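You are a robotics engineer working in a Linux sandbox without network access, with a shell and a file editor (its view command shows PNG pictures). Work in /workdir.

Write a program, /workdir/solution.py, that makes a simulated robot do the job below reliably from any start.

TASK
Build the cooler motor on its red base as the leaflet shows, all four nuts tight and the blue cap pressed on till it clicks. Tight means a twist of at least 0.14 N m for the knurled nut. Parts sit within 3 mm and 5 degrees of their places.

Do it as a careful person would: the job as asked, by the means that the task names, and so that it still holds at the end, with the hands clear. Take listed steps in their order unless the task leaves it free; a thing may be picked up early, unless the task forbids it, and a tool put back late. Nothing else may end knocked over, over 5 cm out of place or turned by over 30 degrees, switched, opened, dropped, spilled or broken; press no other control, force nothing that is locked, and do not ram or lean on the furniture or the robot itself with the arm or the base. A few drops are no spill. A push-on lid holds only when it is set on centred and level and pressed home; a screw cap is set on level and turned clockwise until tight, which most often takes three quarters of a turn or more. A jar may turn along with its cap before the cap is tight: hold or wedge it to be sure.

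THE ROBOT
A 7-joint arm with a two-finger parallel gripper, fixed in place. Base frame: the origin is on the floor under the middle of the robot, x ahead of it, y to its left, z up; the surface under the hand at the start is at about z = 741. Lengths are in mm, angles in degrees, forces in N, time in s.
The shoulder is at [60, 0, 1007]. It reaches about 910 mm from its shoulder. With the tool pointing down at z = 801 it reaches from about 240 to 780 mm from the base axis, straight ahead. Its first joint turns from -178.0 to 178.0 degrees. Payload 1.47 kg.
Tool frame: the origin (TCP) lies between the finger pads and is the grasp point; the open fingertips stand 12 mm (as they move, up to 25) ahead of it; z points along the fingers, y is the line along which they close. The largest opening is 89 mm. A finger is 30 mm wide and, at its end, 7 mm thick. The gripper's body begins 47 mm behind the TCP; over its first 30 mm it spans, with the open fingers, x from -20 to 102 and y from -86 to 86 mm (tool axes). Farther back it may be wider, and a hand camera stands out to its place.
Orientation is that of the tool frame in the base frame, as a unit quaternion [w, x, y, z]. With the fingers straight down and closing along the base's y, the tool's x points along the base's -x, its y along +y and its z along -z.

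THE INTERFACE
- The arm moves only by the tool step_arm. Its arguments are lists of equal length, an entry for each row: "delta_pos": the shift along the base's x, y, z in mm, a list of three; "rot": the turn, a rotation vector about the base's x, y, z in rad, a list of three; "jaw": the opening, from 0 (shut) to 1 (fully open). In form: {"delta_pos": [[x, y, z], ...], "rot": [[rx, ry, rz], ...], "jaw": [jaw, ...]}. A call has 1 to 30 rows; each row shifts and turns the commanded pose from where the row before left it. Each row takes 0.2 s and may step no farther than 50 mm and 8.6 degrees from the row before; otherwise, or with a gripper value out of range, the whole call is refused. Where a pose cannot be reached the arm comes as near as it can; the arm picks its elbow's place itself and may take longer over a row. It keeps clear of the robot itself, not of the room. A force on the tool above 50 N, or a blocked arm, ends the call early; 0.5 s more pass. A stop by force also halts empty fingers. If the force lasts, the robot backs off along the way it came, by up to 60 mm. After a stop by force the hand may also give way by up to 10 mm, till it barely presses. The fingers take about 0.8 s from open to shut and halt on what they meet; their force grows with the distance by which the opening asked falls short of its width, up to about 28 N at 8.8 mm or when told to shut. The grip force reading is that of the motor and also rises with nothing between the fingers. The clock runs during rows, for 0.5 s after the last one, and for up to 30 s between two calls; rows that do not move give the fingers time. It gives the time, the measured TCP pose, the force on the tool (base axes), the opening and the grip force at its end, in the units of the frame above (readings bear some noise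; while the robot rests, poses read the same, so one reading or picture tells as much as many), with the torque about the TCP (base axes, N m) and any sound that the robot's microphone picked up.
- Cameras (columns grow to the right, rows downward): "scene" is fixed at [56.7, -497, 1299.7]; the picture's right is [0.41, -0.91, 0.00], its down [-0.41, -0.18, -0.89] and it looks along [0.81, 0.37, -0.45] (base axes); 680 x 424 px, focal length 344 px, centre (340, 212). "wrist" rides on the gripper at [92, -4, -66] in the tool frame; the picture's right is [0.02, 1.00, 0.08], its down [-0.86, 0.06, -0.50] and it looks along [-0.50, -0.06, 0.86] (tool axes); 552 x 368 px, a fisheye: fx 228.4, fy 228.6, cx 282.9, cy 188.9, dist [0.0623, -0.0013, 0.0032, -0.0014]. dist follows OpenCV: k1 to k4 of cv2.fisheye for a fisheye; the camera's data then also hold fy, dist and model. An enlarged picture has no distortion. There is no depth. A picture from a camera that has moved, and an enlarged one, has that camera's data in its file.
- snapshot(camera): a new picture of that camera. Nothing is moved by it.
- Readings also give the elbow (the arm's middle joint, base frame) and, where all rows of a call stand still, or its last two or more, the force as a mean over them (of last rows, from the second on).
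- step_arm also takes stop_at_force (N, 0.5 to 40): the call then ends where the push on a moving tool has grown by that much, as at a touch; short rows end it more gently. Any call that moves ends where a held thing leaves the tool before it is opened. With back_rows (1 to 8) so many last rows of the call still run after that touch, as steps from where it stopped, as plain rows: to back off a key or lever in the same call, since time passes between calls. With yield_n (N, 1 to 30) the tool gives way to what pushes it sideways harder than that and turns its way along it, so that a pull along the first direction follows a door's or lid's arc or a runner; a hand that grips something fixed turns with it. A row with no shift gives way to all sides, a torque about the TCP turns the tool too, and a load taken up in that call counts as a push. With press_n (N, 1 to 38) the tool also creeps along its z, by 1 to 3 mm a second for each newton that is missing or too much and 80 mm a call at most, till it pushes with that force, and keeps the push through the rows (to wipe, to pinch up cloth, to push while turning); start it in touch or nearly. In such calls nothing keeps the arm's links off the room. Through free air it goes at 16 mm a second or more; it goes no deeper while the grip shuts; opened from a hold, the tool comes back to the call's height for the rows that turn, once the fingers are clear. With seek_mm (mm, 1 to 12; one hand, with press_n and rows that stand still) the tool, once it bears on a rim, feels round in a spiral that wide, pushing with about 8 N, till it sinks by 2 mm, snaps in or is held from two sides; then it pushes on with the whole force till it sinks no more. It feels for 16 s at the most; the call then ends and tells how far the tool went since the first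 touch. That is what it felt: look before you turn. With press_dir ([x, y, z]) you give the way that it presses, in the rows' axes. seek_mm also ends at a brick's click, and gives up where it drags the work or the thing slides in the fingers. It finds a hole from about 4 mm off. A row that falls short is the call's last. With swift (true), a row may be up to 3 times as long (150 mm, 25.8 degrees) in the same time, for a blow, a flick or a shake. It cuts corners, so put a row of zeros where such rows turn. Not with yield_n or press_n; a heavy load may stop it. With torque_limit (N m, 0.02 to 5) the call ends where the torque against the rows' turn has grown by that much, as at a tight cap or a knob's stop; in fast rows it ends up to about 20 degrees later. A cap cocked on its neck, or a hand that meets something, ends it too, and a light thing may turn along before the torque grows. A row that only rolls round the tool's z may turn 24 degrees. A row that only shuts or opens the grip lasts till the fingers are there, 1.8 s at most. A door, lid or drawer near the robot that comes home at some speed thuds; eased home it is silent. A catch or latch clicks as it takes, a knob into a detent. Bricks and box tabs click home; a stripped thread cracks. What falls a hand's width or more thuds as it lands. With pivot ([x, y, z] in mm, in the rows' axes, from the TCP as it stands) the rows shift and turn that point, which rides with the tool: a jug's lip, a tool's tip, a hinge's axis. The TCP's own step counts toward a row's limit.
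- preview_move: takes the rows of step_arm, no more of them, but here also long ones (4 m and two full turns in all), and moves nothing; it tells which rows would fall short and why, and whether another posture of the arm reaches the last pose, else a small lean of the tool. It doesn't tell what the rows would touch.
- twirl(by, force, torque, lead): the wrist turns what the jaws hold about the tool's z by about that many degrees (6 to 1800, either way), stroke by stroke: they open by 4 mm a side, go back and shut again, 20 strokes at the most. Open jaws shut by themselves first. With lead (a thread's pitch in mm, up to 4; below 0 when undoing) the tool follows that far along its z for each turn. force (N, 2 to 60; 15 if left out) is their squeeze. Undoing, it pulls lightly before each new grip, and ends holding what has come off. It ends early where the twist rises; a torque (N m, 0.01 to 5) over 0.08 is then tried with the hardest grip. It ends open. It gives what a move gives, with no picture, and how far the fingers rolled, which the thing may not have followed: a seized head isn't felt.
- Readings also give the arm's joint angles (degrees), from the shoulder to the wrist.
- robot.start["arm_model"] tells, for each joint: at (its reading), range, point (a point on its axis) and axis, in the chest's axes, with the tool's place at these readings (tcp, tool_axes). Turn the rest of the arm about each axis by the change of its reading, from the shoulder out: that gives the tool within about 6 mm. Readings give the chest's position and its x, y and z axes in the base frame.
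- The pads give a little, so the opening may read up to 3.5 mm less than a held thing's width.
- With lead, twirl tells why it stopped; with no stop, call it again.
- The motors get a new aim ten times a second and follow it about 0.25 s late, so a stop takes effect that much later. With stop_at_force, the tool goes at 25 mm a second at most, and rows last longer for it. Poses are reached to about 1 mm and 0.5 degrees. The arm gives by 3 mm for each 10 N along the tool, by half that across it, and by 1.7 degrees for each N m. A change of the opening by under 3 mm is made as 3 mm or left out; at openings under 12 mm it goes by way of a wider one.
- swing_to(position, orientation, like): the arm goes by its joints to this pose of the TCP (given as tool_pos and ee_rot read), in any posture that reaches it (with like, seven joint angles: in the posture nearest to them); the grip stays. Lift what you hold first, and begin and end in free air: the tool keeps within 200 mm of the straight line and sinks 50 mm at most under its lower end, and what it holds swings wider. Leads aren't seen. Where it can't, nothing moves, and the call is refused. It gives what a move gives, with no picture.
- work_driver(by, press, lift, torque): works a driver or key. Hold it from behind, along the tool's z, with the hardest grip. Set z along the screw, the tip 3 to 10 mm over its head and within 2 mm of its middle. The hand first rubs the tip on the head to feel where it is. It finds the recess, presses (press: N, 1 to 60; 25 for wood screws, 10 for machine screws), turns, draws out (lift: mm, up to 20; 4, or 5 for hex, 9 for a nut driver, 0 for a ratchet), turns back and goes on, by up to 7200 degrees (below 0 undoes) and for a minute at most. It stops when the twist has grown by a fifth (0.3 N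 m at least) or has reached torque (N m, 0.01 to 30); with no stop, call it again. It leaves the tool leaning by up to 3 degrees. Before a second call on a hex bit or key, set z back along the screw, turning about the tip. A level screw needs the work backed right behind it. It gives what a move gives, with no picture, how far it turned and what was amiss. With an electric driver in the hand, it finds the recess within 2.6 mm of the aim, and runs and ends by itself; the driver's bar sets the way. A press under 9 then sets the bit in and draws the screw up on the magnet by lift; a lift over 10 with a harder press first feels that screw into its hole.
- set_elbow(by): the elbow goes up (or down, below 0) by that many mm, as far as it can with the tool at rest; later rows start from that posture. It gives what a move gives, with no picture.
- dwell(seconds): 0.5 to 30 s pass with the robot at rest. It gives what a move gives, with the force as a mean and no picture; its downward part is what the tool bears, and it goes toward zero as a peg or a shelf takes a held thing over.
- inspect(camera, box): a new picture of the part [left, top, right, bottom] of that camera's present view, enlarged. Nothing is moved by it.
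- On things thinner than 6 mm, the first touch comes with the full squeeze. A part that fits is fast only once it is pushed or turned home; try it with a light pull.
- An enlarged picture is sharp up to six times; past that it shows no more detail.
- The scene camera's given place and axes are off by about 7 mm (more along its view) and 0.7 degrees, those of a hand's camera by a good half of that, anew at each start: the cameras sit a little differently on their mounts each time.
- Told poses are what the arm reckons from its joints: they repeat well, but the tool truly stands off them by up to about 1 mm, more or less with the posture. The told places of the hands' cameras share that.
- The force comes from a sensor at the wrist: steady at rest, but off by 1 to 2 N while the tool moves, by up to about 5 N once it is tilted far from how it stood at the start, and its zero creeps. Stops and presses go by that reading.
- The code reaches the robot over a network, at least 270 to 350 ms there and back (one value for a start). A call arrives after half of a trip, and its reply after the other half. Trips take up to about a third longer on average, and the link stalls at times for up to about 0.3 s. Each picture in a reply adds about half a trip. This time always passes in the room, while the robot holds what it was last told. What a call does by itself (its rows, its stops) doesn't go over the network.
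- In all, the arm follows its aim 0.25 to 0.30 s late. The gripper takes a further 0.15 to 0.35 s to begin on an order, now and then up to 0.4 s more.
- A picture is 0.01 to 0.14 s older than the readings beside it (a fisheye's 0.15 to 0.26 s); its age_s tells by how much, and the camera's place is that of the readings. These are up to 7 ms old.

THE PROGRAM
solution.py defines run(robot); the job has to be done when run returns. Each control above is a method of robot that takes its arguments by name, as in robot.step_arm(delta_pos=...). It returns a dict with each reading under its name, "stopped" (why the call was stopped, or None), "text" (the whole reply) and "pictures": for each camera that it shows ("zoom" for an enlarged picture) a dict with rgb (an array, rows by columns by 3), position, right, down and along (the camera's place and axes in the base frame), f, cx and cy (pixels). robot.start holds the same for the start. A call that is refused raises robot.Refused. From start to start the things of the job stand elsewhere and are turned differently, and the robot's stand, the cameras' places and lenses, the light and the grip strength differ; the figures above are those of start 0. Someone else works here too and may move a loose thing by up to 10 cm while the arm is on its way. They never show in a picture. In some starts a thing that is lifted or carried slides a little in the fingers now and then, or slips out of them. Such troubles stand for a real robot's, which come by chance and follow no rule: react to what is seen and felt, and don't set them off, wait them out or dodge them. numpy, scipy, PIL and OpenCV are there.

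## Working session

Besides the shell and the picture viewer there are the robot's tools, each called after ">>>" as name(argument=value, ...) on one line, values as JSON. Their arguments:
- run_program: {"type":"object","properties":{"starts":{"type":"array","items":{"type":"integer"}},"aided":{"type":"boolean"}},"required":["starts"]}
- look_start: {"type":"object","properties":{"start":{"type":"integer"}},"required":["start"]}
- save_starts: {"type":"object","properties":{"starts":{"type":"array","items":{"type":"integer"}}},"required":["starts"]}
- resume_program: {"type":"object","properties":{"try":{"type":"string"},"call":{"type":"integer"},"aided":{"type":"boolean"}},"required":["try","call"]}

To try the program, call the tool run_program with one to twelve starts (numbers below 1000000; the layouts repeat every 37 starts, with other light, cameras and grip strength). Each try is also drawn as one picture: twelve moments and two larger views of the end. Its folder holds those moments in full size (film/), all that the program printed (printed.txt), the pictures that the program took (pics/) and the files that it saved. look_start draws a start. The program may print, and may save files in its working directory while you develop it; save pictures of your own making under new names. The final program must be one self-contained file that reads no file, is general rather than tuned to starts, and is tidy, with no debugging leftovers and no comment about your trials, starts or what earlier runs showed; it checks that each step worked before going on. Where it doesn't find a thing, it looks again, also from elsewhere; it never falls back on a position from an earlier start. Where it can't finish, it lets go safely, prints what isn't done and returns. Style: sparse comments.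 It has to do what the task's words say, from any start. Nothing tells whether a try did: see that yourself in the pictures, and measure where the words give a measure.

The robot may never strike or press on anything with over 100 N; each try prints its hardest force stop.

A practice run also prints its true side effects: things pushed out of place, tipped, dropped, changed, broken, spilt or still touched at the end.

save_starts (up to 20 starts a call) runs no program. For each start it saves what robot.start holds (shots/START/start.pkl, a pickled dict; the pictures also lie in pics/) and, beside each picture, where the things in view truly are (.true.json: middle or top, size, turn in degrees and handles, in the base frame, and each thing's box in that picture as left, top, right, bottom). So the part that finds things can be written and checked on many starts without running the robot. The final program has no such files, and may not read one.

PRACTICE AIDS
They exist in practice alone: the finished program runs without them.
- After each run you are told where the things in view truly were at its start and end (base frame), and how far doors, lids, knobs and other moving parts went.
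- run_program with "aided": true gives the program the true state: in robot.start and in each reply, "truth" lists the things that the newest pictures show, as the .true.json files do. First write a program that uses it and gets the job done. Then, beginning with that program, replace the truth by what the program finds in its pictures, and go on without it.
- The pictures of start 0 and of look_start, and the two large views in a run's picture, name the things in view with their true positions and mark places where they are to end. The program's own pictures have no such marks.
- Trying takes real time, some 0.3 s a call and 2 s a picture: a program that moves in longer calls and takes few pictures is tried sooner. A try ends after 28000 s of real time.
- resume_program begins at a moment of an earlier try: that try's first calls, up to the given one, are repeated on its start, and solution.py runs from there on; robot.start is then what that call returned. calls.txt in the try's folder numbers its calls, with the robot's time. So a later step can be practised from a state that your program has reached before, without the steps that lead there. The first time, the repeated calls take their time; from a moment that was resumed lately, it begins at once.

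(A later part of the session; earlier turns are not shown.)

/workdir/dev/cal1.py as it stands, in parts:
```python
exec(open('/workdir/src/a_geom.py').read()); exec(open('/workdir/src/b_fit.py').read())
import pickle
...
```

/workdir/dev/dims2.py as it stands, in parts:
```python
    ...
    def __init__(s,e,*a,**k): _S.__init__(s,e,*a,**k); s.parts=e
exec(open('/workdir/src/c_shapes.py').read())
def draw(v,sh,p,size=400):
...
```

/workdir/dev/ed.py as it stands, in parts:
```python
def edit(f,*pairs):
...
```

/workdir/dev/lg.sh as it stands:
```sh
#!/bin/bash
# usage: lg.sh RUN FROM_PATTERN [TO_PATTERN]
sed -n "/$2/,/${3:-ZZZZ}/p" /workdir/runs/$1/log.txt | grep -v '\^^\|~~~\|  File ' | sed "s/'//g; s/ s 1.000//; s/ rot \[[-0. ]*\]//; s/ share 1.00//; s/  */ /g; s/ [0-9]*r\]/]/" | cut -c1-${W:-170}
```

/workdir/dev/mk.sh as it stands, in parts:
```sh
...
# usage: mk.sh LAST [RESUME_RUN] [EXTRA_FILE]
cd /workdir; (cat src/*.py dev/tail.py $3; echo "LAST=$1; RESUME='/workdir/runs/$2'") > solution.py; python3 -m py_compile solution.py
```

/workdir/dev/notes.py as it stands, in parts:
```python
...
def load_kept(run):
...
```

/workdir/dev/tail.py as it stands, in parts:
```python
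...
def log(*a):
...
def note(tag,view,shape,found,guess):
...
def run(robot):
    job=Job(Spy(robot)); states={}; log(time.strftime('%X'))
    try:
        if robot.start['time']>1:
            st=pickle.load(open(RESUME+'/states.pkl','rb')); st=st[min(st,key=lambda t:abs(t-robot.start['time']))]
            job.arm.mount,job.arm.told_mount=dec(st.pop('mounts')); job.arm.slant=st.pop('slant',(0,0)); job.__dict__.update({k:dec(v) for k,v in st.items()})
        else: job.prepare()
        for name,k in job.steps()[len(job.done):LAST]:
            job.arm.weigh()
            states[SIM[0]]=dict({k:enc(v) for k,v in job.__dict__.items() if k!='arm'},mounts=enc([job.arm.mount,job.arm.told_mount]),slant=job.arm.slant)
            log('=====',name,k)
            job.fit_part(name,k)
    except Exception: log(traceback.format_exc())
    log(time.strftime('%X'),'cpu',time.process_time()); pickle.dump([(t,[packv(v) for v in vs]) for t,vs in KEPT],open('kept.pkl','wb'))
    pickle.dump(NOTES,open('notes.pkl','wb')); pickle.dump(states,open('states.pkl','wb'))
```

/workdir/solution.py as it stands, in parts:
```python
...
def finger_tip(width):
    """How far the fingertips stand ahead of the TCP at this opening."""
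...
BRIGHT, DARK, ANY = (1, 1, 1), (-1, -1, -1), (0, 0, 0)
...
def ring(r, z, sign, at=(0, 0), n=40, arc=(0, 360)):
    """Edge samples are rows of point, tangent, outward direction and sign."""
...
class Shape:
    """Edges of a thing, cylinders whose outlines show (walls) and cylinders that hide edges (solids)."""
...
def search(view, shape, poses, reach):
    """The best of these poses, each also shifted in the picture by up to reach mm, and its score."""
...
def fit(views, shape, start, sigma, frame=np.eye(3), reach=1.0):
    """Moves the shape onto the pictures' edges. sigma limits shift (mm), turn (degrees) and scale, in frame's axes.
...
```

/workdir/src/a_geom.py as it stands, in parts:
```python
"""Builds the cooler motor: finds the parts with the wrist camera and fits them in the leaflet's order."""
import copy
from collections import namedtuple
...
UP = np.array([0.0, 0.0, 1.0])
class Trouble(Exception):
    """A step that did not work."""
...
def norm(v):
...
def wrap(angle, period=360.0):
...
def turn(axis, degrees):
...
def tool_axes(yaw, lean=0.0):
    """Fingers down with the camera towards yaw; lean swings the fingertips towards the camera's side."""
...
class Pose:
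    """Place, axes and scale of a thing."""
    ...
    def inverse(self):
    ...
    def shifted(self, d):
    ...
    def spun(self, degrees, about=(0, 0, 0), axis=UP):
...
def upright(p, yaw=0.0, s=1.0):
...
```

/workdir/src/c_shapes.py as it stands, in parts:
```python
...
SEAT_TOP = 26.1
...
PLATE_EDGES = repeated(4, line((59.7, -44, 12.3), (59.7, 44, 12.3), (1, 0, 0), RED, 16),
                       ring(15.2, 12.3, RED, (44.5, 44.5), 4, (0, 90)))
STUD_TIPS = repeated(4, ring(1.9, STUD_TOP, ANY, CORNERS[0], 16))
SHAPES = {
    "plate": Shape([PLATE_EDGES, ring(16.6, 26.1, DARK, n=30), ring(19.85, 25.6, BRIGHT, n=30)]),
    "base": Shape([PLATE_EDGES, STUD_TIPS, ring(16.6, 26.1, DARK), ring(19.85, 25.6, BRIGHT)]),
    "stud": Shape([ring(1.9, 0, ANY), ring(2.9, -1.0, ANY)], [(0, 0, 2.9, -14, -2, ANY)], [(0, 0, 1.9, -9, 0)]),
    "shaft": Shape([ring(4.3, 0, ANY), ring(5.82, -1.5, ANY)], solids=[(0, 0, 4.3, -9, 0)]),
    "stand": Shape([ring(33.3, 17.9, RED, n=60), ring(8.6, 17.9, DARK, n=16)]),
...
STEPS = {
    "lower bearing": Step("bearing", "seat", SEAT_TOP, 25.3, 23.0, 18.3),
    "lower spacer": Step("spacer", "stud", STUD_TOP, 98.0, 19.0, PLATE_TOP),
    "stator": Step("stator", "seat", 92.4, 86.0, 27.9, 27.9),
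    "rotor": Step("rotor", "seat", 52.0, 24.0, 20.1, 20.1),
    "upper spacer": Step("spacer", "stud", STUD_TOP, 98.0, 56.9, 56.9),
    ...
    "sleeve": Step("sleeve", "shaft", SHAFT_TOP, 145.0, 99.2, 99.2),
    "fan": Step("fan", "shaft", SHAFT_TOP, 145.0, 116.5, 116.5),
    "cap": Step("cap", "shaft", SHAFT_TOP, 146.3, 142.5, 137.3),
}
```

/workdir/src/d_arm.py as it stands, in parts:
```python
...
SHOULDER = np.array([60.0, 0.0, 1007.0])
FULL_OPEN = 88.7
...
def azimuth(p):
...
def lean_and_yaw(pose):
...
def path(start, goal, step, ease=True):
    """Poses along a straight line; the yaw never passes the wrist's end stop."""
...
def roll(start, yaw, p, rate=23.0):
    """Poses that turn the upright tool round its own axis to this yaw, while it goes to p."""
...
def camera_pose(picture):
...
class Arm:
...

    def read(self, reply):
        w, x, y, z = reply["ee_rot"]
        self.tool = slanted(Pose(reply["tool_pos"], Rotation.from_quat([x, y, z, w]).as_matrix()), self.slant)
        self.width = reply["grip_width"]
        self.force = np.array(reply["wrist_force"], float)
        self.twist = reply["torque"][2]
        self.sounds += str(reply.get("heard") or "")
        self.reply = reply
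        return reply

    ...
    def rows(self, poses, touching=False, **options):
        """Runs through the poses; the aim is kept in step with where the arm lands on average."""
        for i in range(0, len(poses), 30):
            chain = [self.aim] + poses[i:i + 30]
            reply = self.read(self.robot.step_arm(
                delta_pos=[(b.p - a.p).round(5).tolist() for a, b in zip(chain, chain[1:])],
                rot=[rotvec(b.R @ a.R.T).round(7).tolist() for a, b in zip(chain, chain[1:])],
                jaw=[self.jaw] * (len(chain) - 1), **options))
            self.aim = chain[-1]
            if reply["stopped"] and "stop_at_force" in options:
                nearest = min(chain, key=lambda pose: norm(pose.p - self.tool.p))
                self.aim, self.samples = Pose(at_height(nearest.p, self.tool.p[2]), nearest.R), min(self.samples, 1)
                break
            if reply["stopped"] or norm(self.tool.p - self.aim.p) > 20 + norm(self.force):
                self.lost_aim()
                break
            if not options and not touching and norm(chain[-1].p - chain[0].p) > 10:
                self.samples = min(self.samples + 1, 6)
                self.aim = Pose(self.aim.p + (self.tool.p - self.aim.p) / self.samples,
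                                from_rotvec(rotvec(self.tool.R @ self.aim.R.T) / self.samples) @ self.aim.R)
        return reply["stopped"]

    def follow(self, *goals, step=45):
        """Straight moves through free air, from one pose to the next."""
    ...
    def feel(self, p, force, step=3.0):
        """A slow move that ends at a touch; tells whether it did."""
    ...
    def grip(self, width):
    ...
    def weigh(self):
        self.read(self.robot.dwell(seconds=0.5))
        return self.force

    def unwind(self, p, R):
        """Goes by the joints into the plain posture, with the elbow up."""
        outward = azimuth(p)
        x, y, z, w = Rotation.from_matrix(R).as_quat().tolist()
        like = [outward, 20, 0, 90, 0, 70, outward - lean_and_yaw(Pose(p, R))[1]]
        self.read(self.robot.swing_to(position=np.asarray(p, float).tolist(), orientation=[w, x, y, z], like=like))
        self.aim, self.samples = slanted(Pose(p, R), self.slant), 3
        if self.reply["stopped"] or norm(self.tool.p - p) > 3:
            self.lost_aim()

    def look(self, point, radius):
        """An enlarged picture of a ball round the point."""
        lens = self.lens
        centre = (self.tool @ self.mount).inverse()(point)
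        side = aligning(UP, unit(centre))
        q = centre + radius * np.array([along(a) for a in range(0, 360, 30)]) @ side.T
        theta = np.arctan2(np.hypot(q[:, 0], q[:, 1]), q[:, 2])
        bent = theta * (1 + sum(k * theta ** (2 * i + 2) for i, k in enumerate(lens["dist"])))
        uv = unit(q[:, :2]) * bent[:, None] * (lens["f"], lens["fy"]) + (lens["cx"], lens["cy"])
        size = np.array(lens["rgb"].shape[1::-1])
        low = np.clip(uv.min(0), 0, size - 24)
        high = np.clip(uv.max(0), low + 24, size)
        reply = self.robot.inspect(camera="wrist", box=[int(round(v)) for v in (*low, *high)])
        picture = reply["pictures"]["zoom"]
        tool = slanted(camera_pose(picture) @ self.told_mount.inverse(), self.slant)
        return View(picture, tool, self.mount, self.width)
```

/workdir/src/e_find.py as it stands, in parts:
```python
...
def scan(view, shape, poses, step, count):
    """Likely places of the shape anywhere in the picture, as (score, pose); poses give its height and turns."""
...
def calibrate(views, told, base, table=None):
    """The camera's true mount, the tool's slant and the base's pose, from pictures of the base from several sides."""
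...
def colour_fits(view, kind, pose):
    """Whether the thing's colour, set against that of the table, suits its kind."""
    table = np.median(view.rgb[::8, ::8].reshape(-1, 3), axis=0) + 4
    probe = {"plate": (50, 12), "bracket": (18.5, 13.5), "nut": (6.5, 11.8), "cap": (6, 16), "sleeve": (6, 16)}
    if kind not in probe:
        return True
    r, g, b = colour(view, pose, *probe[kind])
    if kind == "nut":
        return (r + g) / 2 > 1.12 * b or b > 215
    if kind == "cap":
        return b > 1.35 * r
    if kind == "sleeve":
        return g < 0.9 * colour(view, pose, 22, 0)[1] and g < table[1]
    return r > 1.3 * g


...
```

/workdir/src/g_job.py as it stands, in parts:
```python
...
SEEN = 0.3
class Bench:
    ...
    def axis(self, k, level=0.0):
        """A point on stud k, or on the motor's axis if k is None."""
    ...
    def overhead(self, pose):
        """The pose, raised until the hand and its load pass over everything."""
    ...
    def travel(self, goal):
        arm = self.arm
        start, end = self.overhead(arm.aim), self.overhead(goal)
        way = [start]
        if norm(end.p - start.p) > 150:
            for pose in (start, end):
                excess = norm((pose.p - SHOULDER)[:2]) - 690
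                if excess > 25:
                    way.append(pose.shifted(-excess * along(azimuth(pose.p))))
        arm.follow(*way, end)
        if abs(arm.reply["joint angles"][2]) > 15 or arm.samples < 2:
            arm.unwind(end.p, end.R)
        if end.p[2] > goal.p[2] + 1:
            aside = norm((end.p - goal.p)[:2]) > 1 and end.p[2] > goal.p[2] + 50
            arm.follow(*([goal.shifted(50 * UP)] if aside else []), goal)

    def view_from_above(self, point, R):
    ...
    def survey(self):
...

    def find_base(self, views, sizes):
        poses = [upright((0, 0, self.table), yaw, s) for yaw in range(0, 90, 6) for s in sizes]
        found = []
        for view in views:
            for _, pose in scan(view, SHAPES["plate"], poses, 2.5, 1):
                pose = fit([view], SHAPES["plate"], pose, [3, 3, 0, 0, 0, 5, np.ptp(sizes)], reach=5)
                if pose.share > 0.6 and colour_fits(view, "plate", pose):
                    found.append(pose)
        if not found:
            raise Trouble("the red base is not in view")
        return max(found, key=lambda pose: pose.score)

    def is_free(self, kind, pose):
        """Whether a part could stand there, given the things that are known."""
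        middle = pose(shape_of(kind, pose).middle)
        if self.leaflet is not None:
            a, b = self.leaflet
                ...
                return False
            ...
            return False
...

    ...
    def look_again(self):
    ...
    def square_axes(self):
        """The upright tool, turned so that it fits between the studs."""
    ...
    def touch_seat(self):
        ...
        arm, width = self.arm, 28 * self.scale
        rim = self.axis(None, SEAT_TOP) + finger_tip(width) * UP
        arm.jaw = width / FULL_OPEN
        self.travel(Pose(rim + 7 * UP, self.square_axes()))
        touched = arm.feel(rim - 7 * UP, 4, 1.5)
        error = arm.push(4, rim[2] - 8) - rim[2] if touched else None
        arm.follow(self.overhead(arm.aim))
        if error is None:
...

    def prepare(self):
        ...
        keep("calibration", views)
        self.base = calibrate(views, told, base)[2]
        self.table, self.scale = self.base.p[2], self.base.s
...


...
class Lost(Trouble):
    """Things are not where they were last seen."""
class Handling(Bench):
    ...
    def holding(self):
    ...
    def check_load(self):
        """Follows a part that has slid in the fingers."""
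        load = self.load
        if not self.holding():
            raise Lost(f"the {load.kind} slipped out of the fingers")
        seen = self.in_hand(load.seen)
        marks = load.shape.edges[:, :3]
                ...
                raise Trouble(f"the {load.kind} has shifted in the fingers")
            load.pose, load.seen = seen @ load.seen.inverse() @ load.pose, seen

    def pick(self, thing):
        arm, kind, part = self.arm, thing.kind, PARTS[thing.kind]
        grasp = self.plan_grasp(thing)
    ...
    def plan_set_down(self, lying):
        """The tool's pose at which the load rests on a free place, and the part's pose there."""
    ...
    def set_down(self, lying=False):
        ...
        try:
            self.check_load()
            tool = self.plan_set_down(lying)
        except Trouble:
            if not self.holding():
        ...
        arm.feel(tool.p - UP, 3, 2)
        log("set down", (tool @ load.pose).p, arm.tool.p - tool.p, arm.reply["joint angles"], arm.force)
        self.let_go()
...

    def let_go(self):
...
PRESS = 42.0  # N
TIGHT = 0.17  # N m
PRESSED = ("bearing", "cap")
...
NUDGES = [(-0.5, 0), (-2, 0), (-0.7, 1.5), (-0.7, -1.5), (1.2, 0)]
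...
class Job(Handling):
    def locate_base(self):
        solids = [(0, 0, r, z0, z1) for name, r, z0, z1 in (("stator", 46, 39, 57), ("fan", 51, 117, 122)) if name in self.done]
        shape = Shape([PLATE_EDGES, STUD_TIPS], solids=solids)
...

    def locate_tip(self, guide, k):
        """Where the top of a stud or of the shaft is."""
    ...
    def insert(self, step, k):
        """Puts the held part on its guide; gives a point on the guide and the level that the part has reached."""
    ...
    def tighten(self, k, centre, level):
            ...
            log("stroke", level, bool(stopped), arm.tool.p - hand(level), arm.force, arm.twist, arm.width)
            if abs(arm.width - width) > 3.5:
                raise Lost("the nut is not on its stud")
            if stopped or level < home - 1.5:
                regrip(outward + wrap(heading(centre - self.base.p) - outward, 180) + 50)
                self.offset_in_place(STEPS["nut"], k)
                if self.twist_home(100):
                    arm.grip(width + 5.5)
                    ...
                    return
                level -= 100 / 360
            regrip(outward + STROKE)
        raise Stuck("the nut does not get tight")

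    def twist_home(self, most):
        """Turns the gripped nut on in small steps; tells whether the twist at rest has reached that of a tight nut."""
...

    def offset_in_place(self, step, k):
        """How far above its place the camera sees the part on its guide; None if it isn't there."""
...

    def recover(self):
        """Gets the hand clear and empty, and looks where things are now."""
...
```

```bash
cd /workdir && W=140 dev/lg.sh 017_start0 "shaft score" "= sleeve" | cut -d']' -f2- | grep -v "spot\|hand\|base s" | head -100; grep "=====\|TROUBLE" runs/017_start0/log.txt
```

```text
 #8 shaft score 0.89 d(tool) [ 0.14 -0.25 0.01] s 0.993
 down 140.8 145.445 [0.9 0.09] [ 0.1 -0.3 0.4]
 push [ 0.1 -0.3 5.7] [-0.4 0.1 0. ] [-1.21 -0.23 -4. ]
 push [ 0.9 -0.5 7.6] [-0.9 -0.1 -2.1] [-1.64 -0.06 -5.61]
 push [-0.5 -0.1 11. ] [-0.7 -0.2 -2.2] [-1.84 -0.09 -7.89]
 PUSHED 143.268
 push [-0.1 -0.4 5.5] [-0.3 0.4 -0.2] [-1.2 -0.2 -3.8]
 push [-0.6 0. 11.4] [-0.3 0.3 -0.3] [-2.2 -0.16 -7.7 ]
 push [-0.1 0.2 15.7] [-0.8 0.2 -2.5] [ -3.36 0.04 -11.5 ]
 push [-0.8 0.2 18.6] [-0.4 0.1 -5.9] [ -4.76 0.27 -14.1 ]
 push [ 0.2 -0.2 18.9] [ -1.1 0.4 -11.8] [ -4.96 0.07 -14.2 ]
 push [ 0.7 0. 18.9] [ -1.5 0.4 -17.5] [ -4.81 0.03 -14.5 ]
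 push [ 0.3 0.1 18.9] [ -1. 0.2 -23.4] [ -5.4 0.25 -14.6 ]
 push [ 0.4 -0.1 19. ] [ -1. 0.5 -29.3] [ -5.62 0. -14.7 ]
 push [ 0.8 0.1 18.8] [ -1. 0.2 -35.5] [ -5.8 0.29 -14.5 ]
 push [ 0.7 -0.1 19.3] [ -1. 0.3 -41.8] [ -5.87 0.24 -14.2 ]
 push [ 1.4 0. 19.4] [ -1.3 0.1 -46.9] [ -5.66 0.43 -15.1 ]
 push [ 0.6 0.1 18.9] [ -0.7 0.2 -54.4] [ -6.15 0.35 -13.6 ]
 push [-2.3 0.7 28. ] [ -0.6 0.2 -54.5] [ -6.37 0.4 -19.5 ]
 push [-2.9 0.5 36.4] [ -0.6 0.2 -54.6] [ -8.56 0.71 -25.4 ]
 push [-2.7 0.7 40.7] [ -0.6 0.3 -54.6] [-10.41 0.83 -29.32]
 push [-1.7 0.1 42.6] [ -0.8 0.4 -54.6] [-11.32 0.96 -30.52]
 #10 fitted bearing score 0.68 d(tool) [-0.13 -0.15 0.09]
 seat 143.268 -0.594 -0.087 
 ===== nut 3
 pick nut [691.67 287.99 741.62] 0 13.0 24.509 0 False
 grip 19.3 27.4 [-0.8 0.2 0.5] [ 0.9 -0.01 30.76]
 #15 stud score 0.82 d(tool) [-0.22 -0.18 -0. ] s 1.008
 down 94.3 94.729 [ 0.24 -0.47] [ 0.6 -0.3 0.5]
 stroke 94.321 False [ 0.47 0.13 -0.79] [ 4.4 -1.1 -1.9] 0.05 18.7
 regrip [-1.13 -0.07 -0.09] [-1.2 0. 0.4] 0.02 [-25.0, 25.7, 20.9, 101.4, -11.1, 54.9, -152.9]
 stroke 93.431 False [ 0.27 -0.17 0.21] [-3.6 -1.1 0.8] 0.04 18.0
 regrip [ 0.37 -0.27 -1.09] [-0.6 0.6 0.1] 0.02 [-25.9, 26.4, 22.0, 100.9, -11.4, 55.0, -152.7]
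 stroke 92.542 False [ 0.07 -0.27 0.31] [-0.7 0.1 0.2] 0.02 18.0
 regrip [ 0.57 0.33 -0.29] [-0.7 -0.1 0.4] 0.01 [-26.0, 26.3, 22.3, 101.1, -11.9, 54.9, -152.0]
 stroke 91.652 False [ 0.27 -0.17 -0.39] [-1.3 0. 0. ] 0.01 18.0
 regrip [0.07 0.43 0.01] [-1.1 0. 0.1] 0.02 [-24.7, 26.1, 20.8, 101.1, -11.1, 54.8, -152.6]
 stroke 90.763 False [ 0.37 -0.17 0.01] [-1.5 -0.7 2.7] 0.04 18.0
 regrip [-0.13 -0.07 -1.19] [-1. 0.2 -0.1] 0.02 [-25.3, 26.3, 21.4, 101.4, -11.6, 54.4, -152.3]
 stroke 89.873 False [0.37 0.03 0.21] [ 0.5 -2.1 0.1] -0.01 18.0
 regrip [ 0.27 0.43 -0.09] [-0.9 -0.6 -0.3] 0.02 [-23.6, 26.1, 19.3, 101.2, -10.0, 54.5, -153.5]
 stroke 88.984 False [ 0.17 -0.07 -0.31] [ 0.2 -1.7 -0.2] 0.03 18.0
 regrip [ 0.57 -0.07 0.59] [-0.8 -0.1 0.2] 0.02 [-24.5, 26.4, 20.3, 101.0, -10.6, 54.7, -153.4]
 * {stopped: stopped in row 10: the torque grew by the amount asked; the commanded }
 stroke 88.474 True [ 0.17 -0.57 0.29] [-0.5 -0.7 0.5] -0.08 18.0
 regrip [-0.33 0.13 -0.11] [-0.9 -0.4 0.2] 0.02 [-3.9, 24.7, -3.3, 101.9, 1.7, 53.2, -13.3]
 #17 fitted nut score 0.77 d(tool) [ 0.05 -0.18 -0.04]
 zero 0.02 0.03
 twist 0.917 0.14 [ 0.8 -2.3 -0.2] 18.7 28.0
 twist -4.357 0.21 [ 1. -2.4 0. ] 18.7 27.8
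 twist -9.289 0.24 [ 1. -2.6 0.2] 18.7 27.8
 twist -14.25 0.24 [-0.1 -2.3 0.2] 19.3 27.8
 twist -19.339 0.18 [-2.8 -1.7 0.9] 19.3 27.7
 twist -24.238 0.16 [-0.7 -1.5 0.2] 19.3 28.1
 twist -29.324 0.12 [-1. -0.7 0.2] 19.3 27.6
 twist -34.298 0.05 [-0.9 -0.2 0.4] 19.3 27.9
 twist -39.408 0.02 [-0.9 0.6 0.4] 18.7 27.6
 twist -44.411 0.08 [-0.6 0.1 0.3] 18.0 27.4
 twist -49.134 0.29 [-1.2 -0.2 0.3] 18.0 27.7
 twist -53.899 0.31 [-1.2 -0.3 0.6] 18.4 27.2
 #18 fitted nut score 0.58 d(tool) [0.16 0.14 0.09]
 ===== sleeve None
 #23 shaft score 0.82 d(tool) [-0.13 -0.45 0.01] s 0.994
 down 142.3 142.438 [-0.1 0.2] [-0.3 0. 0. ]
 down 122.3 122.349 [ 0.05 -0.38] [-0.1 -0.4 0. ]
 down 98.0 99.193 [-0.15 -0.28] [ 0.2 -0.1 1.7]
 #25 fitted sleeve score 0.45 d(tool) [ 0.17 0.01 -0.99]
 seat 99.193 None 0.988 
 ===== fan None
 pick fan [ 672.59 -338.89 741.62] 0 12.853 -23.08 0 False
 grip 28.1 27.8 [-0.4 -0.3 0.3] [ 0.31 0.02 38.49]
 #30 shaft score 0.86 d(tool) [ 0.08 -0.59 0.01] s 0.992
 down 142.3 142.202 [0.13 0.05] [-0.2 0. 0.1]
 down 122.3 122.113 [-0.52 0.06] [ 0. -0.2 0.1]
 down 115.3 115.978 [-0.22 -0.14] [-0.1 0.2 1.5]
 #32 fitted fan score 0.67 share 0.99 d(tool) [-0.03 -0.36 -0.2 ] rot [-0. 0. 0.03]
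 seat 115.978 None 0.198 
 ===== cap None
 pick cap [727.44 -25.5 741.62] 0 12.75 7.812 0 False
 grip 21.2 27.7 [-0.9 0.2 0.2] [ 0.78 0.01 28.62]
 TROUBLE the red base is not in view
 set down [464.51 293.89 741.62] [0.09 0.35 0.06] [35.3, 23.5, 0.7, 122.0, -0.4, 34.5, 0.1] [-1.1 0.3 2.7]
 things [(board, 585, 151, 0.76), (stand, 511, -383, 0.95), (nut, 741, 43, 0.95), (nut, 689, 57, 0.95), (nut, 714, 128, 0.95), (c
 pick cap [463.75 294.49 741.62] 0 13.0 36.106 0 False
 grip 21.2 27.8 [-1.2 0.1 0.2] [ 0.45 -0. 28.58]
 TROUBLE the base is not where it was
 set down [ 461.96 -178.96 741.62] [0.26 0.17 0. ] [-21.9, 15.1, -2.0, 135.3, 1.2, 29.6, -0.7] [-1.2 0.3 0.6]
 things [(board, 585, 153, 0.75), (stand, 511, -383, 0.94), (nut, 741, 43, 0.96), (nut, 689, 58, 0.95), (nut, 714, 128, 0.94), (c
 pick cap [ 461.51 -178.24 741.62] 0 13.0 -23.937 0 False
 grip 21.2 28.3 [-1.1 0. 0.4] [ 0.7 0.01 29.31]
 TROUBLE the red base is not in view
 set down [464.51 293.89 741.62] [0.18 0.55 0.07] [36.0, 23.5, -0.1, 121.8, 0.4, 34.8, -0.2] [-1.1 -0.2 1. ]
 things [(board, 585, 151, 0.75), (stand, 511, -383, 0.96), (nut, 741, 43, 0.96), (nut, 715, 128, 0.94), (nut, 690, 58, 0.94), (c
 pick cap [463.8 294.22 741.62] 0 13.0 36.078 0 False
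 grip 21.2 27.6 [-1.1 -0.2 0.2] [ 0.2 0.01 28.81]
 TROUBLE the red base is not in view
 set down [479.34 272.32 741.62] [ 0.42 -0.49 0.07] [32.2, 23.5, 0.8, 121.8, -0.5, 34.6, 0.4] [-1.3 0.1 0.4]
 things [(board, 585, 151, 0.76), (stand, 510, -383, 0.93), (nut, 741, 43, 0.97), (nut, 689, 58, 0.94), (nut, 714, 128, 0.94), (c
 pick cap [478.69 272.24 741.62] 0 13.0 33.032 0 False
 grip 21.2 27.7 [-1.4 -0.1 0. ] [ 0.27 -0.04 29. ]
[2 645s 2r] ===== upper bearing None
[64 747s 353r] ===== nut 3
[116 872s 885r] ===== sleeve None
[137 911s 921r] ===== fan None
[158 948s 962r] ===== cap None
[188 991s 1007r] TROUBLE the red base is not in view
[252 1107s 1112r] TROUBLE the base is not where it was
[312 1209s 1215r] TROUBLE the red base is not in view
[373 1315s 1336r] TROUBLE the red base is not in view
[434 1423s 1459r] TROUBLE the red base is not in view
```

```bash
cd /workdir && grep "#3[5-9] " runs/017_start0/log.txt | cut -c1-120; python3 dev/notes.py 017_start0 25 32 35 36
```

```text
[166 961s 972r]   #35 hand cap score 0.72 share 0.73 d(tool) [-0.76 -0.04  0.73] s 1.000 rot [-0.02 -0.64  0.  ]
[169 967s 978r]   #36 base score 0.00 share 0.00 d(tool) [0. 0. 0.] s 1.000 rot [0. 0. 0.]
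[169 967s 978r]   #37 base score 0.00 share 0.00 d(tool) [0. 0. 0.] s 1.000 rot [ 0.03 -0.08 44.  ]
[193 1003s 1017r]   #38 hand cap score 0.66 share 0.72 d(tool) [ 0.35 -0.03 -0.65] s 1.000 rot [ 0.04 -0.81 -0.  ]
[220 1056s 1059r]   #39 spot cap score 0.82 share 1.00 d(tool) [-0.08  0.32  0.  ] s 1.000 rot [-0.  0. -0.]
```

View /workdir/pics/a.png

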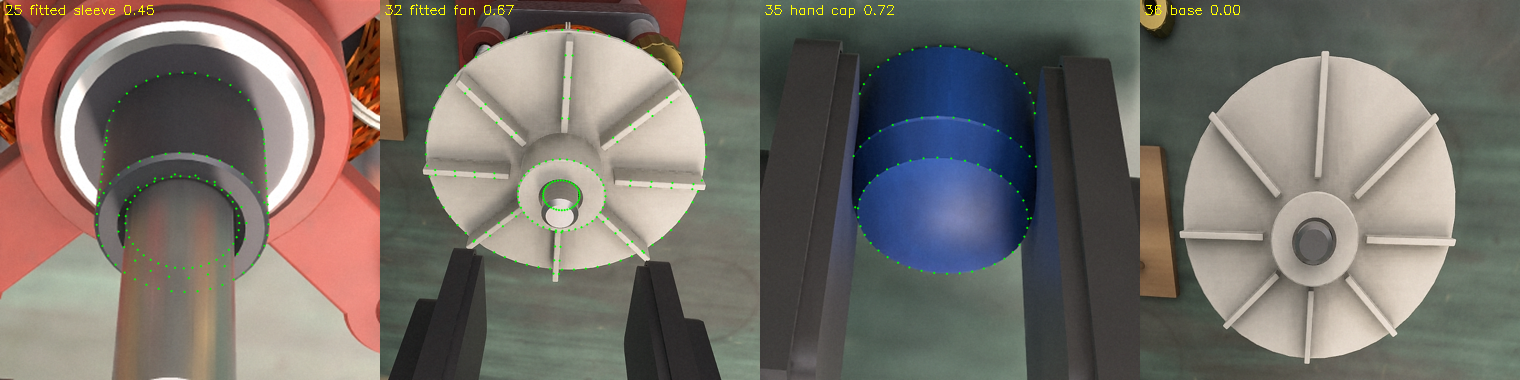

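```bash
cd /workdir && cat > /tmp/e.py <<'EOF'
import sys; sys.path.insert(0,'dev')
from ed import edit
edit('d_arm.py',
'''    def read(self, reply):''','''    def call(self, control, **arguments):
        try:
            return getattr(self.robot, control)(**arguments)
        except self.robot.Refused as refusal:
            raise Trouble(f"{control} was refused: {refusal}") from None

    def read(self, reply):''',
'''self.read(self.robot.step_arm(
''','''self.read(self.call(
                "step_arm",
''',
'self.robot.dwell(seconds=0.5)','self.call("dwell", seconds=0.5)',
'self.robot.swing_to(position','self.call("swing_to", position',
'self.robot.inspect(camera','self.call("inspect", camera')
edit('e_find.py','"plate": (50, 12)','"plate": (56, 12)')
edit('g_job.py',
('    def find_base(self','    def is_free('),
'''    def outline(self, close):
        """The shape by which the motor is known as it now stands, from afar or from close by."""
        if "fan" in self.done:
            level = STEPS["fan"].home
            return Shape([ring(49.9, level + 2.5, BRIGHT, n=64)] + close * [ring(14.3, level + 20.7, BRIGHT, n=24)])
        if not close and not self.done:
            return SHAPES["plate"]
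        return Shape([PLATE_EDGES] + close * [STUD_TIPS], solids=("stator" in self.done) * [(0, 0, 46, 39, 57)])

    def find_base(self, views, sizes):
        poses = [upright((0, 0, self.table), yaw, s) for yaw in range(0, 90, 6) for s in sizes]
        shape, found = self.outline(False), []
        for view in views:
            for _, pose in scan(view, shape, poses, 2.5, 2):
                pose = fit([view], shape, pose, [3, 3, 0, 0, 0, 5, np.ptp(sizes)], reach=5)
                if pose.share > 0.6 and pose.score > SEEN and ("fan" in self.done or colour_fits(view, "plate", pose)):
                    found.append(pose)
        if not found:
            raise Trouble("the red base is not in view")
        return max(found, key=lambda pose: pose.score)

    def locate_base(self):
        shape, view = self.outline(True), self.arm.look(self.base([0, 0, 70]), 80)
        for reach, turns in ((3, [0]), (10, sorted(range(-44, 45, 2), key=abs))):
            _, found = search(view, shape, [self.base.spun(a) for a in turns], reach)
            found = fit([view], shape, found, [3, 3, 0, 0, 0, 3, 0], reach=1.5)
            note("base", view, shape, found, self.base)
            if found.score > 0.45:
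                self.base = found
                return True
        return False

    def hover(self, R):
        """Puts the camera over the motor and takes the base's pose afresh."""
        for again in (False, True):
            if again:
                found = self.find_base(self.survey(), [self.scale])
                self.base = upright(found.p, self.base.yaw + wrap(found.yaw - self.base.yaw, 90), self.scale)
            self.view_from_above(self.base.p, R)
            if self.locate_base():
                return
        raise Trouble("the base is not where it was")

''',
('    def locate_base(self):\n        solids','    def locate_tip('),'',
'''        rim = self.axis(None, SEAT_TOP) + finger_tip(width) * UP
        arm.jaw = width / FULL_OPEN
''','''        arm.jaw = width / FULL_OPEN
        self.hover(self.square_axes())
        rim = self.axis(None, SEAT_TOP) + finger_tip(width) * UP
''',
'''        arm = self.arm
        tiles = self.survey()
''','''        """Finds the base, calibrates the camera on it and finds the parts."""
        arm = self.arm
        arm.mount, arm.slant = arm.told_mount, (0, 0)
        tiles = self.survey()
''',
'self.base = calibrate(views, told, base)[2]','arm.mount, arm.slant, self.base = calibrate(views, told, base)',
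'''        """Follows a part that has slid in the fingers."""''','''        """Follows a part that has slid in the fingers; tells whether it has."""''',
'''            load.pose, load.seen = seen @ load.seen.inverse() @ load.pose, seen
''','''            load.pose, load.seen = seen @ load.seen.inverse() @ load.pose, seen
            return True
        return False
''',
'''        if not self.holding():
            raise Lost(f"the fingers did''','''        if not self.holding():
            self.let_go()
            raise Lost(f"the fingers did''',
('        try:\n            self.check_load()','        log("set down"'),
'''        with contextlib.suppress(Trouble):
            if self.check_load():
                tool = self.plan_set_down(lying)
                self.travel(tool.shifted(35 * UP))
        if arm.width < 2.5:
            raise Lost(f"the {load.kind} slipped out of the fingers")
        arm.feel(tool.p - 1.5 * UP, 3, 2.5)
''',
'''            self.check_load()
            nudge = turn(UP, azimuth(entry)) @ (*nudge, 0)
''','''            nudge = turn(UP, azimuth(entry)) @ (*(NUDGES[0] if self.check_load() else nudge), 0)
            if self.load.pose.tilt < 175:
                raise Trouble(f"the {step.kind} sits askew in the fingers")
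''',
'''            if abs(arm.width - width) > 3.5:
''','''            if abs(arm.width - width) > 3.5:
                arm.grip(width + 5.5)
''',
'''                self.offset_in_place(STEPS["nut"], k)
                if self.twist_home(100):''','''                if self.twist_home():''',
'''                level -= 100 / 360
''','',
('    def twist_home(','    def offset_in_place'),
'''    def twist_home(self):
        """Turns the nut on in small steps; tells whether the twist, read at rest, has reached that of a tight nut."""
        arm = self.arm
        zero, most = arm.twist, 0.0
        arm.grip(0)
        for _ in range(20):
            arm.rows(roll(arm.aim, lean_and_yaw(arm.aim)[1] - 4, arm.aim.p))
            most = max(most, arm.twist - zero)
            log("twist", lean_and_yaw(arm.tool)[1], arm.twist - zero, arm.force, arm.width, arm.reply["grasp_force"])
            if most > TIGHT + 0.045:
                break
        return most > TIGHT + 0.015

''',
'TIGHT = 0.17','TIGHT = 0.14',
('    def recover(self):',None),
'''    def empty_hand(self):
        """Lifts the hand clear and sets down whatever it still holds."""
        arm = self.arm
        arm.follow(self.overhead(arm.aim), step=15)
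        if self.load is not None and arm.width > 2.5:
            with contextlib.suppress(Lost):
                self.set_down(self.load.shape is not SHAPES[self.load.kind])
        self.load = None

    def recover(self):
        self.empty_hand()
        self.look_again()

    def steps(self):
        studs = sorted(range(4), key=lambda k: -norm(self.axis(k) - SHOULDER))
        return [(name, k) for name, step in STEPS.items() for k in (studs if step.guide == "stud" else [None])]

    def retire(self):
        self.empty_hand()
        self.travel(Pose((430, 0, self.table + 300), tool_axes(0)))
''')
edit('a_geom.py','import copy','import contextlib\nimport copy')
edit('c_shapes.py','SHAFT_TOP, 146.3, 142.5, 137.3','SHAFT_TOP, 147.0, 141.0, 138.0','116.5, 116.5','116.2, 116.2')
edit('dev/tail.py',"        else: job.prepare()\n","""        else:
            job.prepare()
            if job.leaflet is not None:
                c=robot.start['pictures']['scene']; q=camera_pose(c).inverse()(np.vstack([job.leaflet,job.leaflet+(150,0,290)])); uv=c['f']*q[:,:2]/q[:,2:]+(c['cx'],c['cy'])
                box=[int(v) for v in (*np.maximum(uv.min(0),0),*np.minimum(uv.max(0),(680,424)))]
                cv2.imwrite('leaflet.png',job.arm.call('inspect',camera='scene',box=box)['pictures']['zoom']['rgb'][...,::-1])
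""",
"    except Exception: log(traceback.format_exc())\n","""        log('ALL DONE')
    except Exception: log(traceback.format_exc())
    try: job.retire()
    except Exception: log(traceback.format_exc())
""")
EOF
python3 /tmp/e.py && dev/mk.sh 20 && python3 -m pyflakes solution.py 2>/dev/null | head; python3 - <<'EOF'
exec(open('/workdir/dev/notes.py').read())
# dry check of find_base at several stages
K=load_kept('017_start0'); b=object.__new__(Job); b.table=741.6; b.scale=1.01; b.done=['stator','fan']
p=b.find_base(K[0][1],[1.01]); print(p.p,p.score,p.share)
b.done=[]
for s in (0,1,3,6):
    K=load_kept(f'013_start{s}'); b.table=741;b.done=[]; p=b.find_base(K[0][1],(0.96,1,1.04)); print(p.p,p.score,p.share)
    if len(K)>2: b.done=['lower bearing','stator']; p=b.find_base(K[-1][1],[p.s]); print('  later',p.p,p.score,p.share)
EOF
df -h /workdir | tail -1; du -sh runs
```

```text
[591.39 -35.08 741.6 ] 0.941115612042521 1.0
[597.75 -33.68 740.33] 0.9004682882507684 1.0
[604.94  -9.08 740.29] 0.8721180865763931 1.0
  later [605.59  -9.18 741.  ] 0.910158074273872 1.0
[595.03  -3.32 740.88] 0.9041370306703358 1.0
[615.78 -72.92 740.83] 0.8443054760887619 1.0
/dev/vda        252G  2.9G   79G   4% /
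1.5G	runs
```

>>> run_program(starts=[1,6,14,19,25,5,7,8,9,10], aided=true)

```text
start 1: the program ran to its end; ended at 1720 s after 753 calls; force stops 0; side effects: none; picture: runs/018_start1/film.png
truly, at the start (base frame, mm): motor base middle [606.0, -10.0, 795.0], turned -92.0 degrees; sealed bearing middle [790.0, 80.0, 748.0], turned -96.0 degrees; sealed bearing middle [721.0, 239.0, 748.0], turned -72.0 degrees; stud spacer middle [591.0, 227.0, 766.0], turned -148.0 degrees; stud spacer middle [583.0, 200.0, 766.0], turned -143.0 degrees; stud spacer middle [571.0, 122.0, 766.0], turned -133.0 degrees; stud spacer middle [586.0, 102.0, 766.0], turned 175.0 degrees; stud spacer middle [626.0, 231.0, 766.0], turned 17.0 degrees; stud spacer middle [622.0, 192.0, 766.0], turned -137.0 degrees; stud spacer middle [609.0, 152.0, 766.0], turned 134.0 degrees; stud spacer middle [638.0, 105.0, 766.0], turned -107.0 degrees; rewound stator middle [471.0, -82.0, 764.0], turned -81.0 degrees; motor rotor middle [604.0, -361.0, 760.0], turned -121.0 degrees; bearing bracket middle [688.0, -221.0, 750.0], turned -92.0 degrees; shaft sleeve middle [727.0, 121.0, 752.0], turned -78.0 degrees; cooling fan middle [779.0, -322.0, 754.0], turned -81.0 degrees
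truly, at the end (base frame, mm): motor base middle [606.0, -10.0, 795.0], turned -92.0 degrees; rewound stator middle [606.0, -9.0, 791.0], turned -2.0 degrees; motor rotor middle [605.0, -9.0, 828.0], turned 60.0 degrees; bearing bracket middle [605.0, -9.0, 834.0], turned -92.0 degrees; cooling fan middle [605.0, -9.0, 871.0], turned -47.0 degrees; knurled nut middle [575.0, 24.0, 839.0], turned 114.0 degrees; knurled nut middle [572.0, -41.0, 839.0], turned -138.0 degrees; shaft cap middle [605.0, -9.0, 891.0], turned -90.0 degrees; peg board middle [604.0, 160.0, 753.0], turned -93.0 degrees; rotor block middle [486.0, -280.0, 752.0], turned -167.0 degrees

start 6: the program did not end by itself; ended at 1007 s after 424 calls; force stops 0; side effects: wm bearing0 was dropped, not set down; picture: runs/018_start6/film.png
truly, at the start (base frame, mm): motor base middle [616.0, -76.0, 783.0], turned -94.0 degrees; sealed bearing middle [754.0, 53.0, 736.0], turned -98.0 degrees; sealed bearing middle [773.0, 166.0, 736.0], turned -110.0 degrees; stud spacer middle [593.0, 161.0, 754.0], turned -115.0 degrees; stud spacer middle [549.0, 131.0, 754.0], turned 38.0 degrees; stud spacer middle [556.0, 100.0, 754.0], turned 18.0 degrees; stud spacer middle [508.0, 58.0, 754.0], turned 127.0 degrees; stud spacer middle [632.0, 148.0, 754.0], turned 66.0 degrees; stud spacer middle [604.0, 102.0, 754.0], turned 137.0 degrees; stud spacer middle [570.0, 76.0, 754.0], turned 145.0 degrees; stud spacer middle [571.0, 25.0, 754.0], turned 61.0 degrees; rewound stator middle [510.0, -215.0, 752.0], turned -133.0 degrees; motor rotor middle [602.0, -412.0, 748.0], turned -139.0 degrees; bearing bracket middle [819.0, -315.0, 738.0], turned -102.0 degrees; shaft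 sleeve middle [826.0, 229.0, 740.0], turned -110.0 degrees; cooling fan middle [640.0, -249.0, 742.0], turned -69.0 degrees
truly, at the end (base frame, mm):

start 14: the simulator could not run this start; take another

start 19: the simulator could not run this start; take another

start 25: the simulator could not run this start; take another

start 5: the program did not end by itself; ended at 82 s after 53 calls; force stops 0; side effects: none; picture: runs/018_start5/film.png
truly, at the start (base frame, mm): motor base middle [615.0, -31.0, 793.0], turned -108.0 degrees; sealed bearing middle [741.0, 88.0, 746.0], turned -96.0 degrees; sealed bearing middle [761.0, 147.0, 746.0], turned -67.0 degrees; stud spacer middle [548.0, 220.0, 764.0], turned 67.0 degrees; stud spacer middle [519.0, 194.0, 764.0], turned -113.0 degrees; stud spacer middle [475.0, 155.0, 764.0], turned 109.0 degrees; stud spacer middle [468.0, 104.0, 764.0], turned -14.0 degrees; stud spacer middle [583.0, 163.0, 764.0], turned 110.0 degrees; stud spacer middle [558.0, 155.0, 764.0], turned -10.0 degrees; stud spacer middle [489.0, 116.0, 764.0], turned -128.0 degrees; stud spacer middle [494.0, 71.0, 764.0], turned 125.0 degrees; rewound stator middle [475.0, -122.0, 762.0], turned -74.0 degrees; motor rotor middle [450.0, -268.0, 807.0], turned 57.0 degrees; bearing bracket middle [753.0, -139.0, 748.0], turned -57.0 degrees; shaft sleeve middle [675.0, 224.0, 750.0], turned -72.0 degrees; cooling fan middle [783.0, -329.0, 752.0], turned -81.0 degrees
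truly, at the end (base frame, mm): motor base middle [615.0, -31.0, 793.0], turned -108.0 degrees; sealed bearing middle [741.0, 88.0, 746.0], turned -96.0 degrees; sealed bearing middle [761.0, 147.0, 746.0], turned -67.0 degrees; stud spacer middle [548.0, 220.0, 764.0], turned 67.0 degrees; stud spacer middle [519.0, 194.0, 764.0], turned -113.0 degrees; stud spacer middle [475.0, 155.0, 764.0], turned 109.0 degrees; stud spacer middle [583.0, 163.0, 764.0], turned 110.0 degrees; stud spacer middle [558.0, 155.0, 764.0], turned -10.0 degrees; stud spacer middle [489.0, 116.0, 764.0], turned -128.0 degrees; stud spacer middle [494.0, 71.0, 764.0], turned 125.0 degrees; rewound stator middle [475.0, -122.0, 762.0], turned -74.0 degrees; motor rotor middle [450.0, -268.0, 807.0], turned 57.0 degrees; bearing bracket middle [753.0, -139.0, 748.0], turned -57.0 degrees; shaft sleeve middle [675.0, 224.0, 750.0], turned -72.0 degrees; cooling fan middle [783.0, -329.0, 752.0], turned -81.0 degrees; knurled nut middle [653.0, 112.0, 747.0], turned -103.0 degrees

start 7: the program ran to its end; ended at 507 s after 200 calls; force stops 0; side effects: none; picture: runs/018_start7/film.png
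truly, at the start (base frame, mm): motor base middle [597.0, -114.0, 801.0], turned -69.0 degrees; sealed bearing middle [800.0, -31.0, 754.0], turned -75.0 degrees; sealed bearing middle [795.0, 62.0, 754.0], turned -123.0 degrees; stud spacer middle [492.0, 188.0, 772.0], turned 159.0 degrees; stud spacer middle [534.0, 151.0, 772.0], turned 115.0 degrees; stud spacer middle [566.0, 125.0, 772.0], turned 140.0 degrees; stud spacer middle [586.0, 81.0, 772.0], turned 86.0 degrees; stud spacer middle [547.0, 233.0, 772.0], turned -4.0 degrees; stud spacer middle [558.0, 180.0, 772.0], turned -77.0 degrees; stud spacer middle [591.0, 174.0, 772.0], turned 7.0 degrees; stud spacer middle [599.0, 110.0, 772.0], turned 19.0 degrees; rewound stator middle [638.0, -251.0, 770.0], turned -84.0 degrees; motor rotor middle [514.0, -360.0, 814.0], turned 178.0 degrees; bearing bracket middle [743.0, -236.0, 756.0], turned -74.0 degrees; shaft sleeve middle [734.0, 77.0, 758.0], turned -90.0 degrees; cooling fan middle [625.0, -389.0, 760.0], turned -105.0 degrees
truly, at the end (base frame, mm): motor base middle [597.0, -114.0, 801.0], turned -69.0 degrees; sealed bearing middle [800.0, -31.0, 754.0], turned -75.0 degrees; sealed bearing middle [632.0, 286.0, 754.0], turned -100.0 degrees; stud spacer middle [492.0, 188.0, 772.0], turned 159.0 degrees; stud spacer middle [534.0, 151.0, 772.0], turned 115.0 degrees; stud spacer middle [566.0, 125.0, 772.0], turned 140.0 degrees; stud spacer middle [586.0, 81.0, 772.0], turned 86.0 degrees; stud spacer middle [547.0, 233.0, 772.0], turned -4.0 degrees; stud spacer middle [558.0, 180.0, 772.0], turned -77.0 degrees; stud spacer middle [591.0, 174.0, 772.0], turned 7.0 degrees; stud spacer middle [599.0, 110.0, 772.0], turned 19.0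 degrees; rewound stator middle [638.0, -251.0, 770.0], turned -84.0 degrees; motor rotor middle [514.0, -360.0, 814.0], turned 178.0 degrees; bearing bracket middle [743.0, -236.0, 756.0], turned -74.0 degrees; shaft sleeve middle [734.0, 77.0, 758.0], turned -90.0 degrees; cooling fan middle [625.0, -389.0, 760.0], turned -105.0 degrees

start 8: the simulator could not run this start; take another

start 9: the program ran to its end; ended at 1056 s after 482 calls; force stops 0; side effects: none; picture: runs/018_start9/film.png
truly, at the start (base frame, mm): motor base middle [632.0, 70.0, 792.0], turned -74.0 degrees; sealed bearing middle [793.0, 173.0, 745.0], turned -121.0 degrees; sealed bearing middle [764.0, 136.0, 745.0], turned -81.0 degrees; stud spacer middle [497.0, 292.0, 763.0], turned -178.0 degrees; stud spacer middle [528.0, 232.0, 763.0], turned -127.0 degrees; stud spacer middle [563.0, 213.0, 763.0], turned 38.0 degrees; stud spacer middle [579.0, 176.0, 763.0], turned -166.0 degrees; stud spacer middle [539.0, 300.0, 763.0], turned 48.0 degrees; stud spacer middle [577.0, 283.0, 763.0], turned -59.0 degrees; stud spacer middle [585.0, 243.0, 763.0], turned -127.0 degrees; stud spacer middle [621.0, 205.0, 763.0], turned 81.0 degrees; rewound stator middle [590.0, -64.0, 761.0], turned -79.0 degrees; motor rotor middle [602.0, -223.0, 803.0], turned -84.0 degrees; bearing bracket middle [722.0, -90.0, 747.0], turned -65.0 degrees; shaft sleeve middle [720.0, 234.0, 749.0], turned -62.0 degrees; cooling fan middle [810.0, -215.0, 751.0], turned -85.0 degrees
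truly, at the end (base frame, mm): motor base middle [631.0, 70.0, 792.0], turned -75.0 degrees; sealed bearing middle [631.0, 69.0, 833.0], turned -74.0 degrees; stud spacer middle [669.0, 48.0, 809.0], turned -165.0 degrees; stud spacer middle [653.0, 108.0, 809.0], turned -159.0 degrees; stud spacer middle [593.0, 92.0, 766.0], turned -1.0 degrees; stud spacer middle [593.0, 92.0, 809.0], turned -131.0 degrees; stud spacer middle [609.0, 32.0, 809.0], turned -35.0 degrees; stud spacer middle [609.0, 32.0, 766.0], turned -12.0 degrees; rewound stator middle [631.0, 70.0, 788.0], turned 15.0 degrees; motor rotor middle [631.0, 70.0, 823.0], turned -44.0 degrees; bearing bracket middle [631.0, 70.0, 829.0], turned -75.0 degrees; shaft sleeve middle [720.0, 234.0, 749.0], turned -62.0 degrees; cooling fan middle [810.0, -215.0, 751.0], turned -85.0 degrees; knurled nut middle [639.0, 436.0, 746.0], turned -121.0 degrees; knurled nut middle [739.0, 269.0, 746.0], turned -110.0 degrees; knurled nut middle [633.0, 359.0, 746.0], turned -105.0 degrees

start 10: the program ran to its end; ended at 2032 s after 857 calls; force stops 0; side effects: none; picture: runs/018_start10/film.png
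truly, at the start (base frame, mm): motor base middle [657.0, -85.0, 782.0], turned -89.0 degrees; sealed bearing middle [797.0, -4.0, 736.0], turned -122.0 degrees; sealed bearing middle [773.0, 69.0, 736.0], turned -133.0 degrees; stud spacer middle [591.0, 149.0, 754.0], turned -80.0 degrees; stud spacer middle [566.0, 127.0, 754.0], turned 100.0 degrees; stud spacer middle [572.0, 104.0, 754.0], turned -164.0 degrees; stud spacer middle [576.0, 72.0, 754.0], turned -165.0 degrees; stud spacer middle [616.0, 173.0, 754.0], turned -5.0 degrees; stud spacer middle [617.0, 140.0, 754.0], turned 47.0 degrees; stud spacer middle [629.0, 91.0, 754.0], turned -15.0 degrees; stud spacer middle [602.0, 31.0, 754.0], turned 55.0 degrees; rewound stator middle [597.0, -225.0, 752.0], turned -63.0 degrees; motor rotor middle [448.0, -242.0, 795.0], turned 106.0 degrees; bearing bracket middle [737.0, -422.0, 738.0], turned -104.0 degrees; shaft sleeve middle [735.0, 135.0, 740.0], turned -73.0 degrees; cooling fan middle [749.0, -198.0, 742.0], turned -77.0 degrees
truly, at the end (base frame, mm): motor base middle [657.0, -85.0, 782.0], turned -89.0 degrees; stud spacer middle [627.0, -117.0, 757.0], turned -126.0 degrees; stud spacer middle [626.0, -55.0, 799.0], turned 80.0 degrees; stud spacer middle [627.0, -117.0, 799.0], turned -67.0 degrees; stud spacer middle [626.0, -56.0, 757.0], turned -73.0 degrees; rewound stator middle [657.0, -85.0, 778.0], turned 1.0 degrees; motor rotor middle [657.0, -85.0, 812.0], turned 131.0 degrees; bearing bracket middle [656.0, -85.0, 819.0], turned -89.0 degrees; cooling fan middle [657.0, -85.0, 854.0], turned -45.0 degrees; knurled nut middle [626.0, -55.0, 823.0], turned 28.0 degrees; knurled nut middle [627.0, -117.0, 823.0], turned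 72.0 degrees; shaft cap middle [657.0, -85.0, 873.0], turned 179.0 degrees; peg board middle [596.0, 104.0, 741.0], turned -98.0 degrees; rotor block middle [446.0, -242.0, 740.0], turned -96.0 degrees
```

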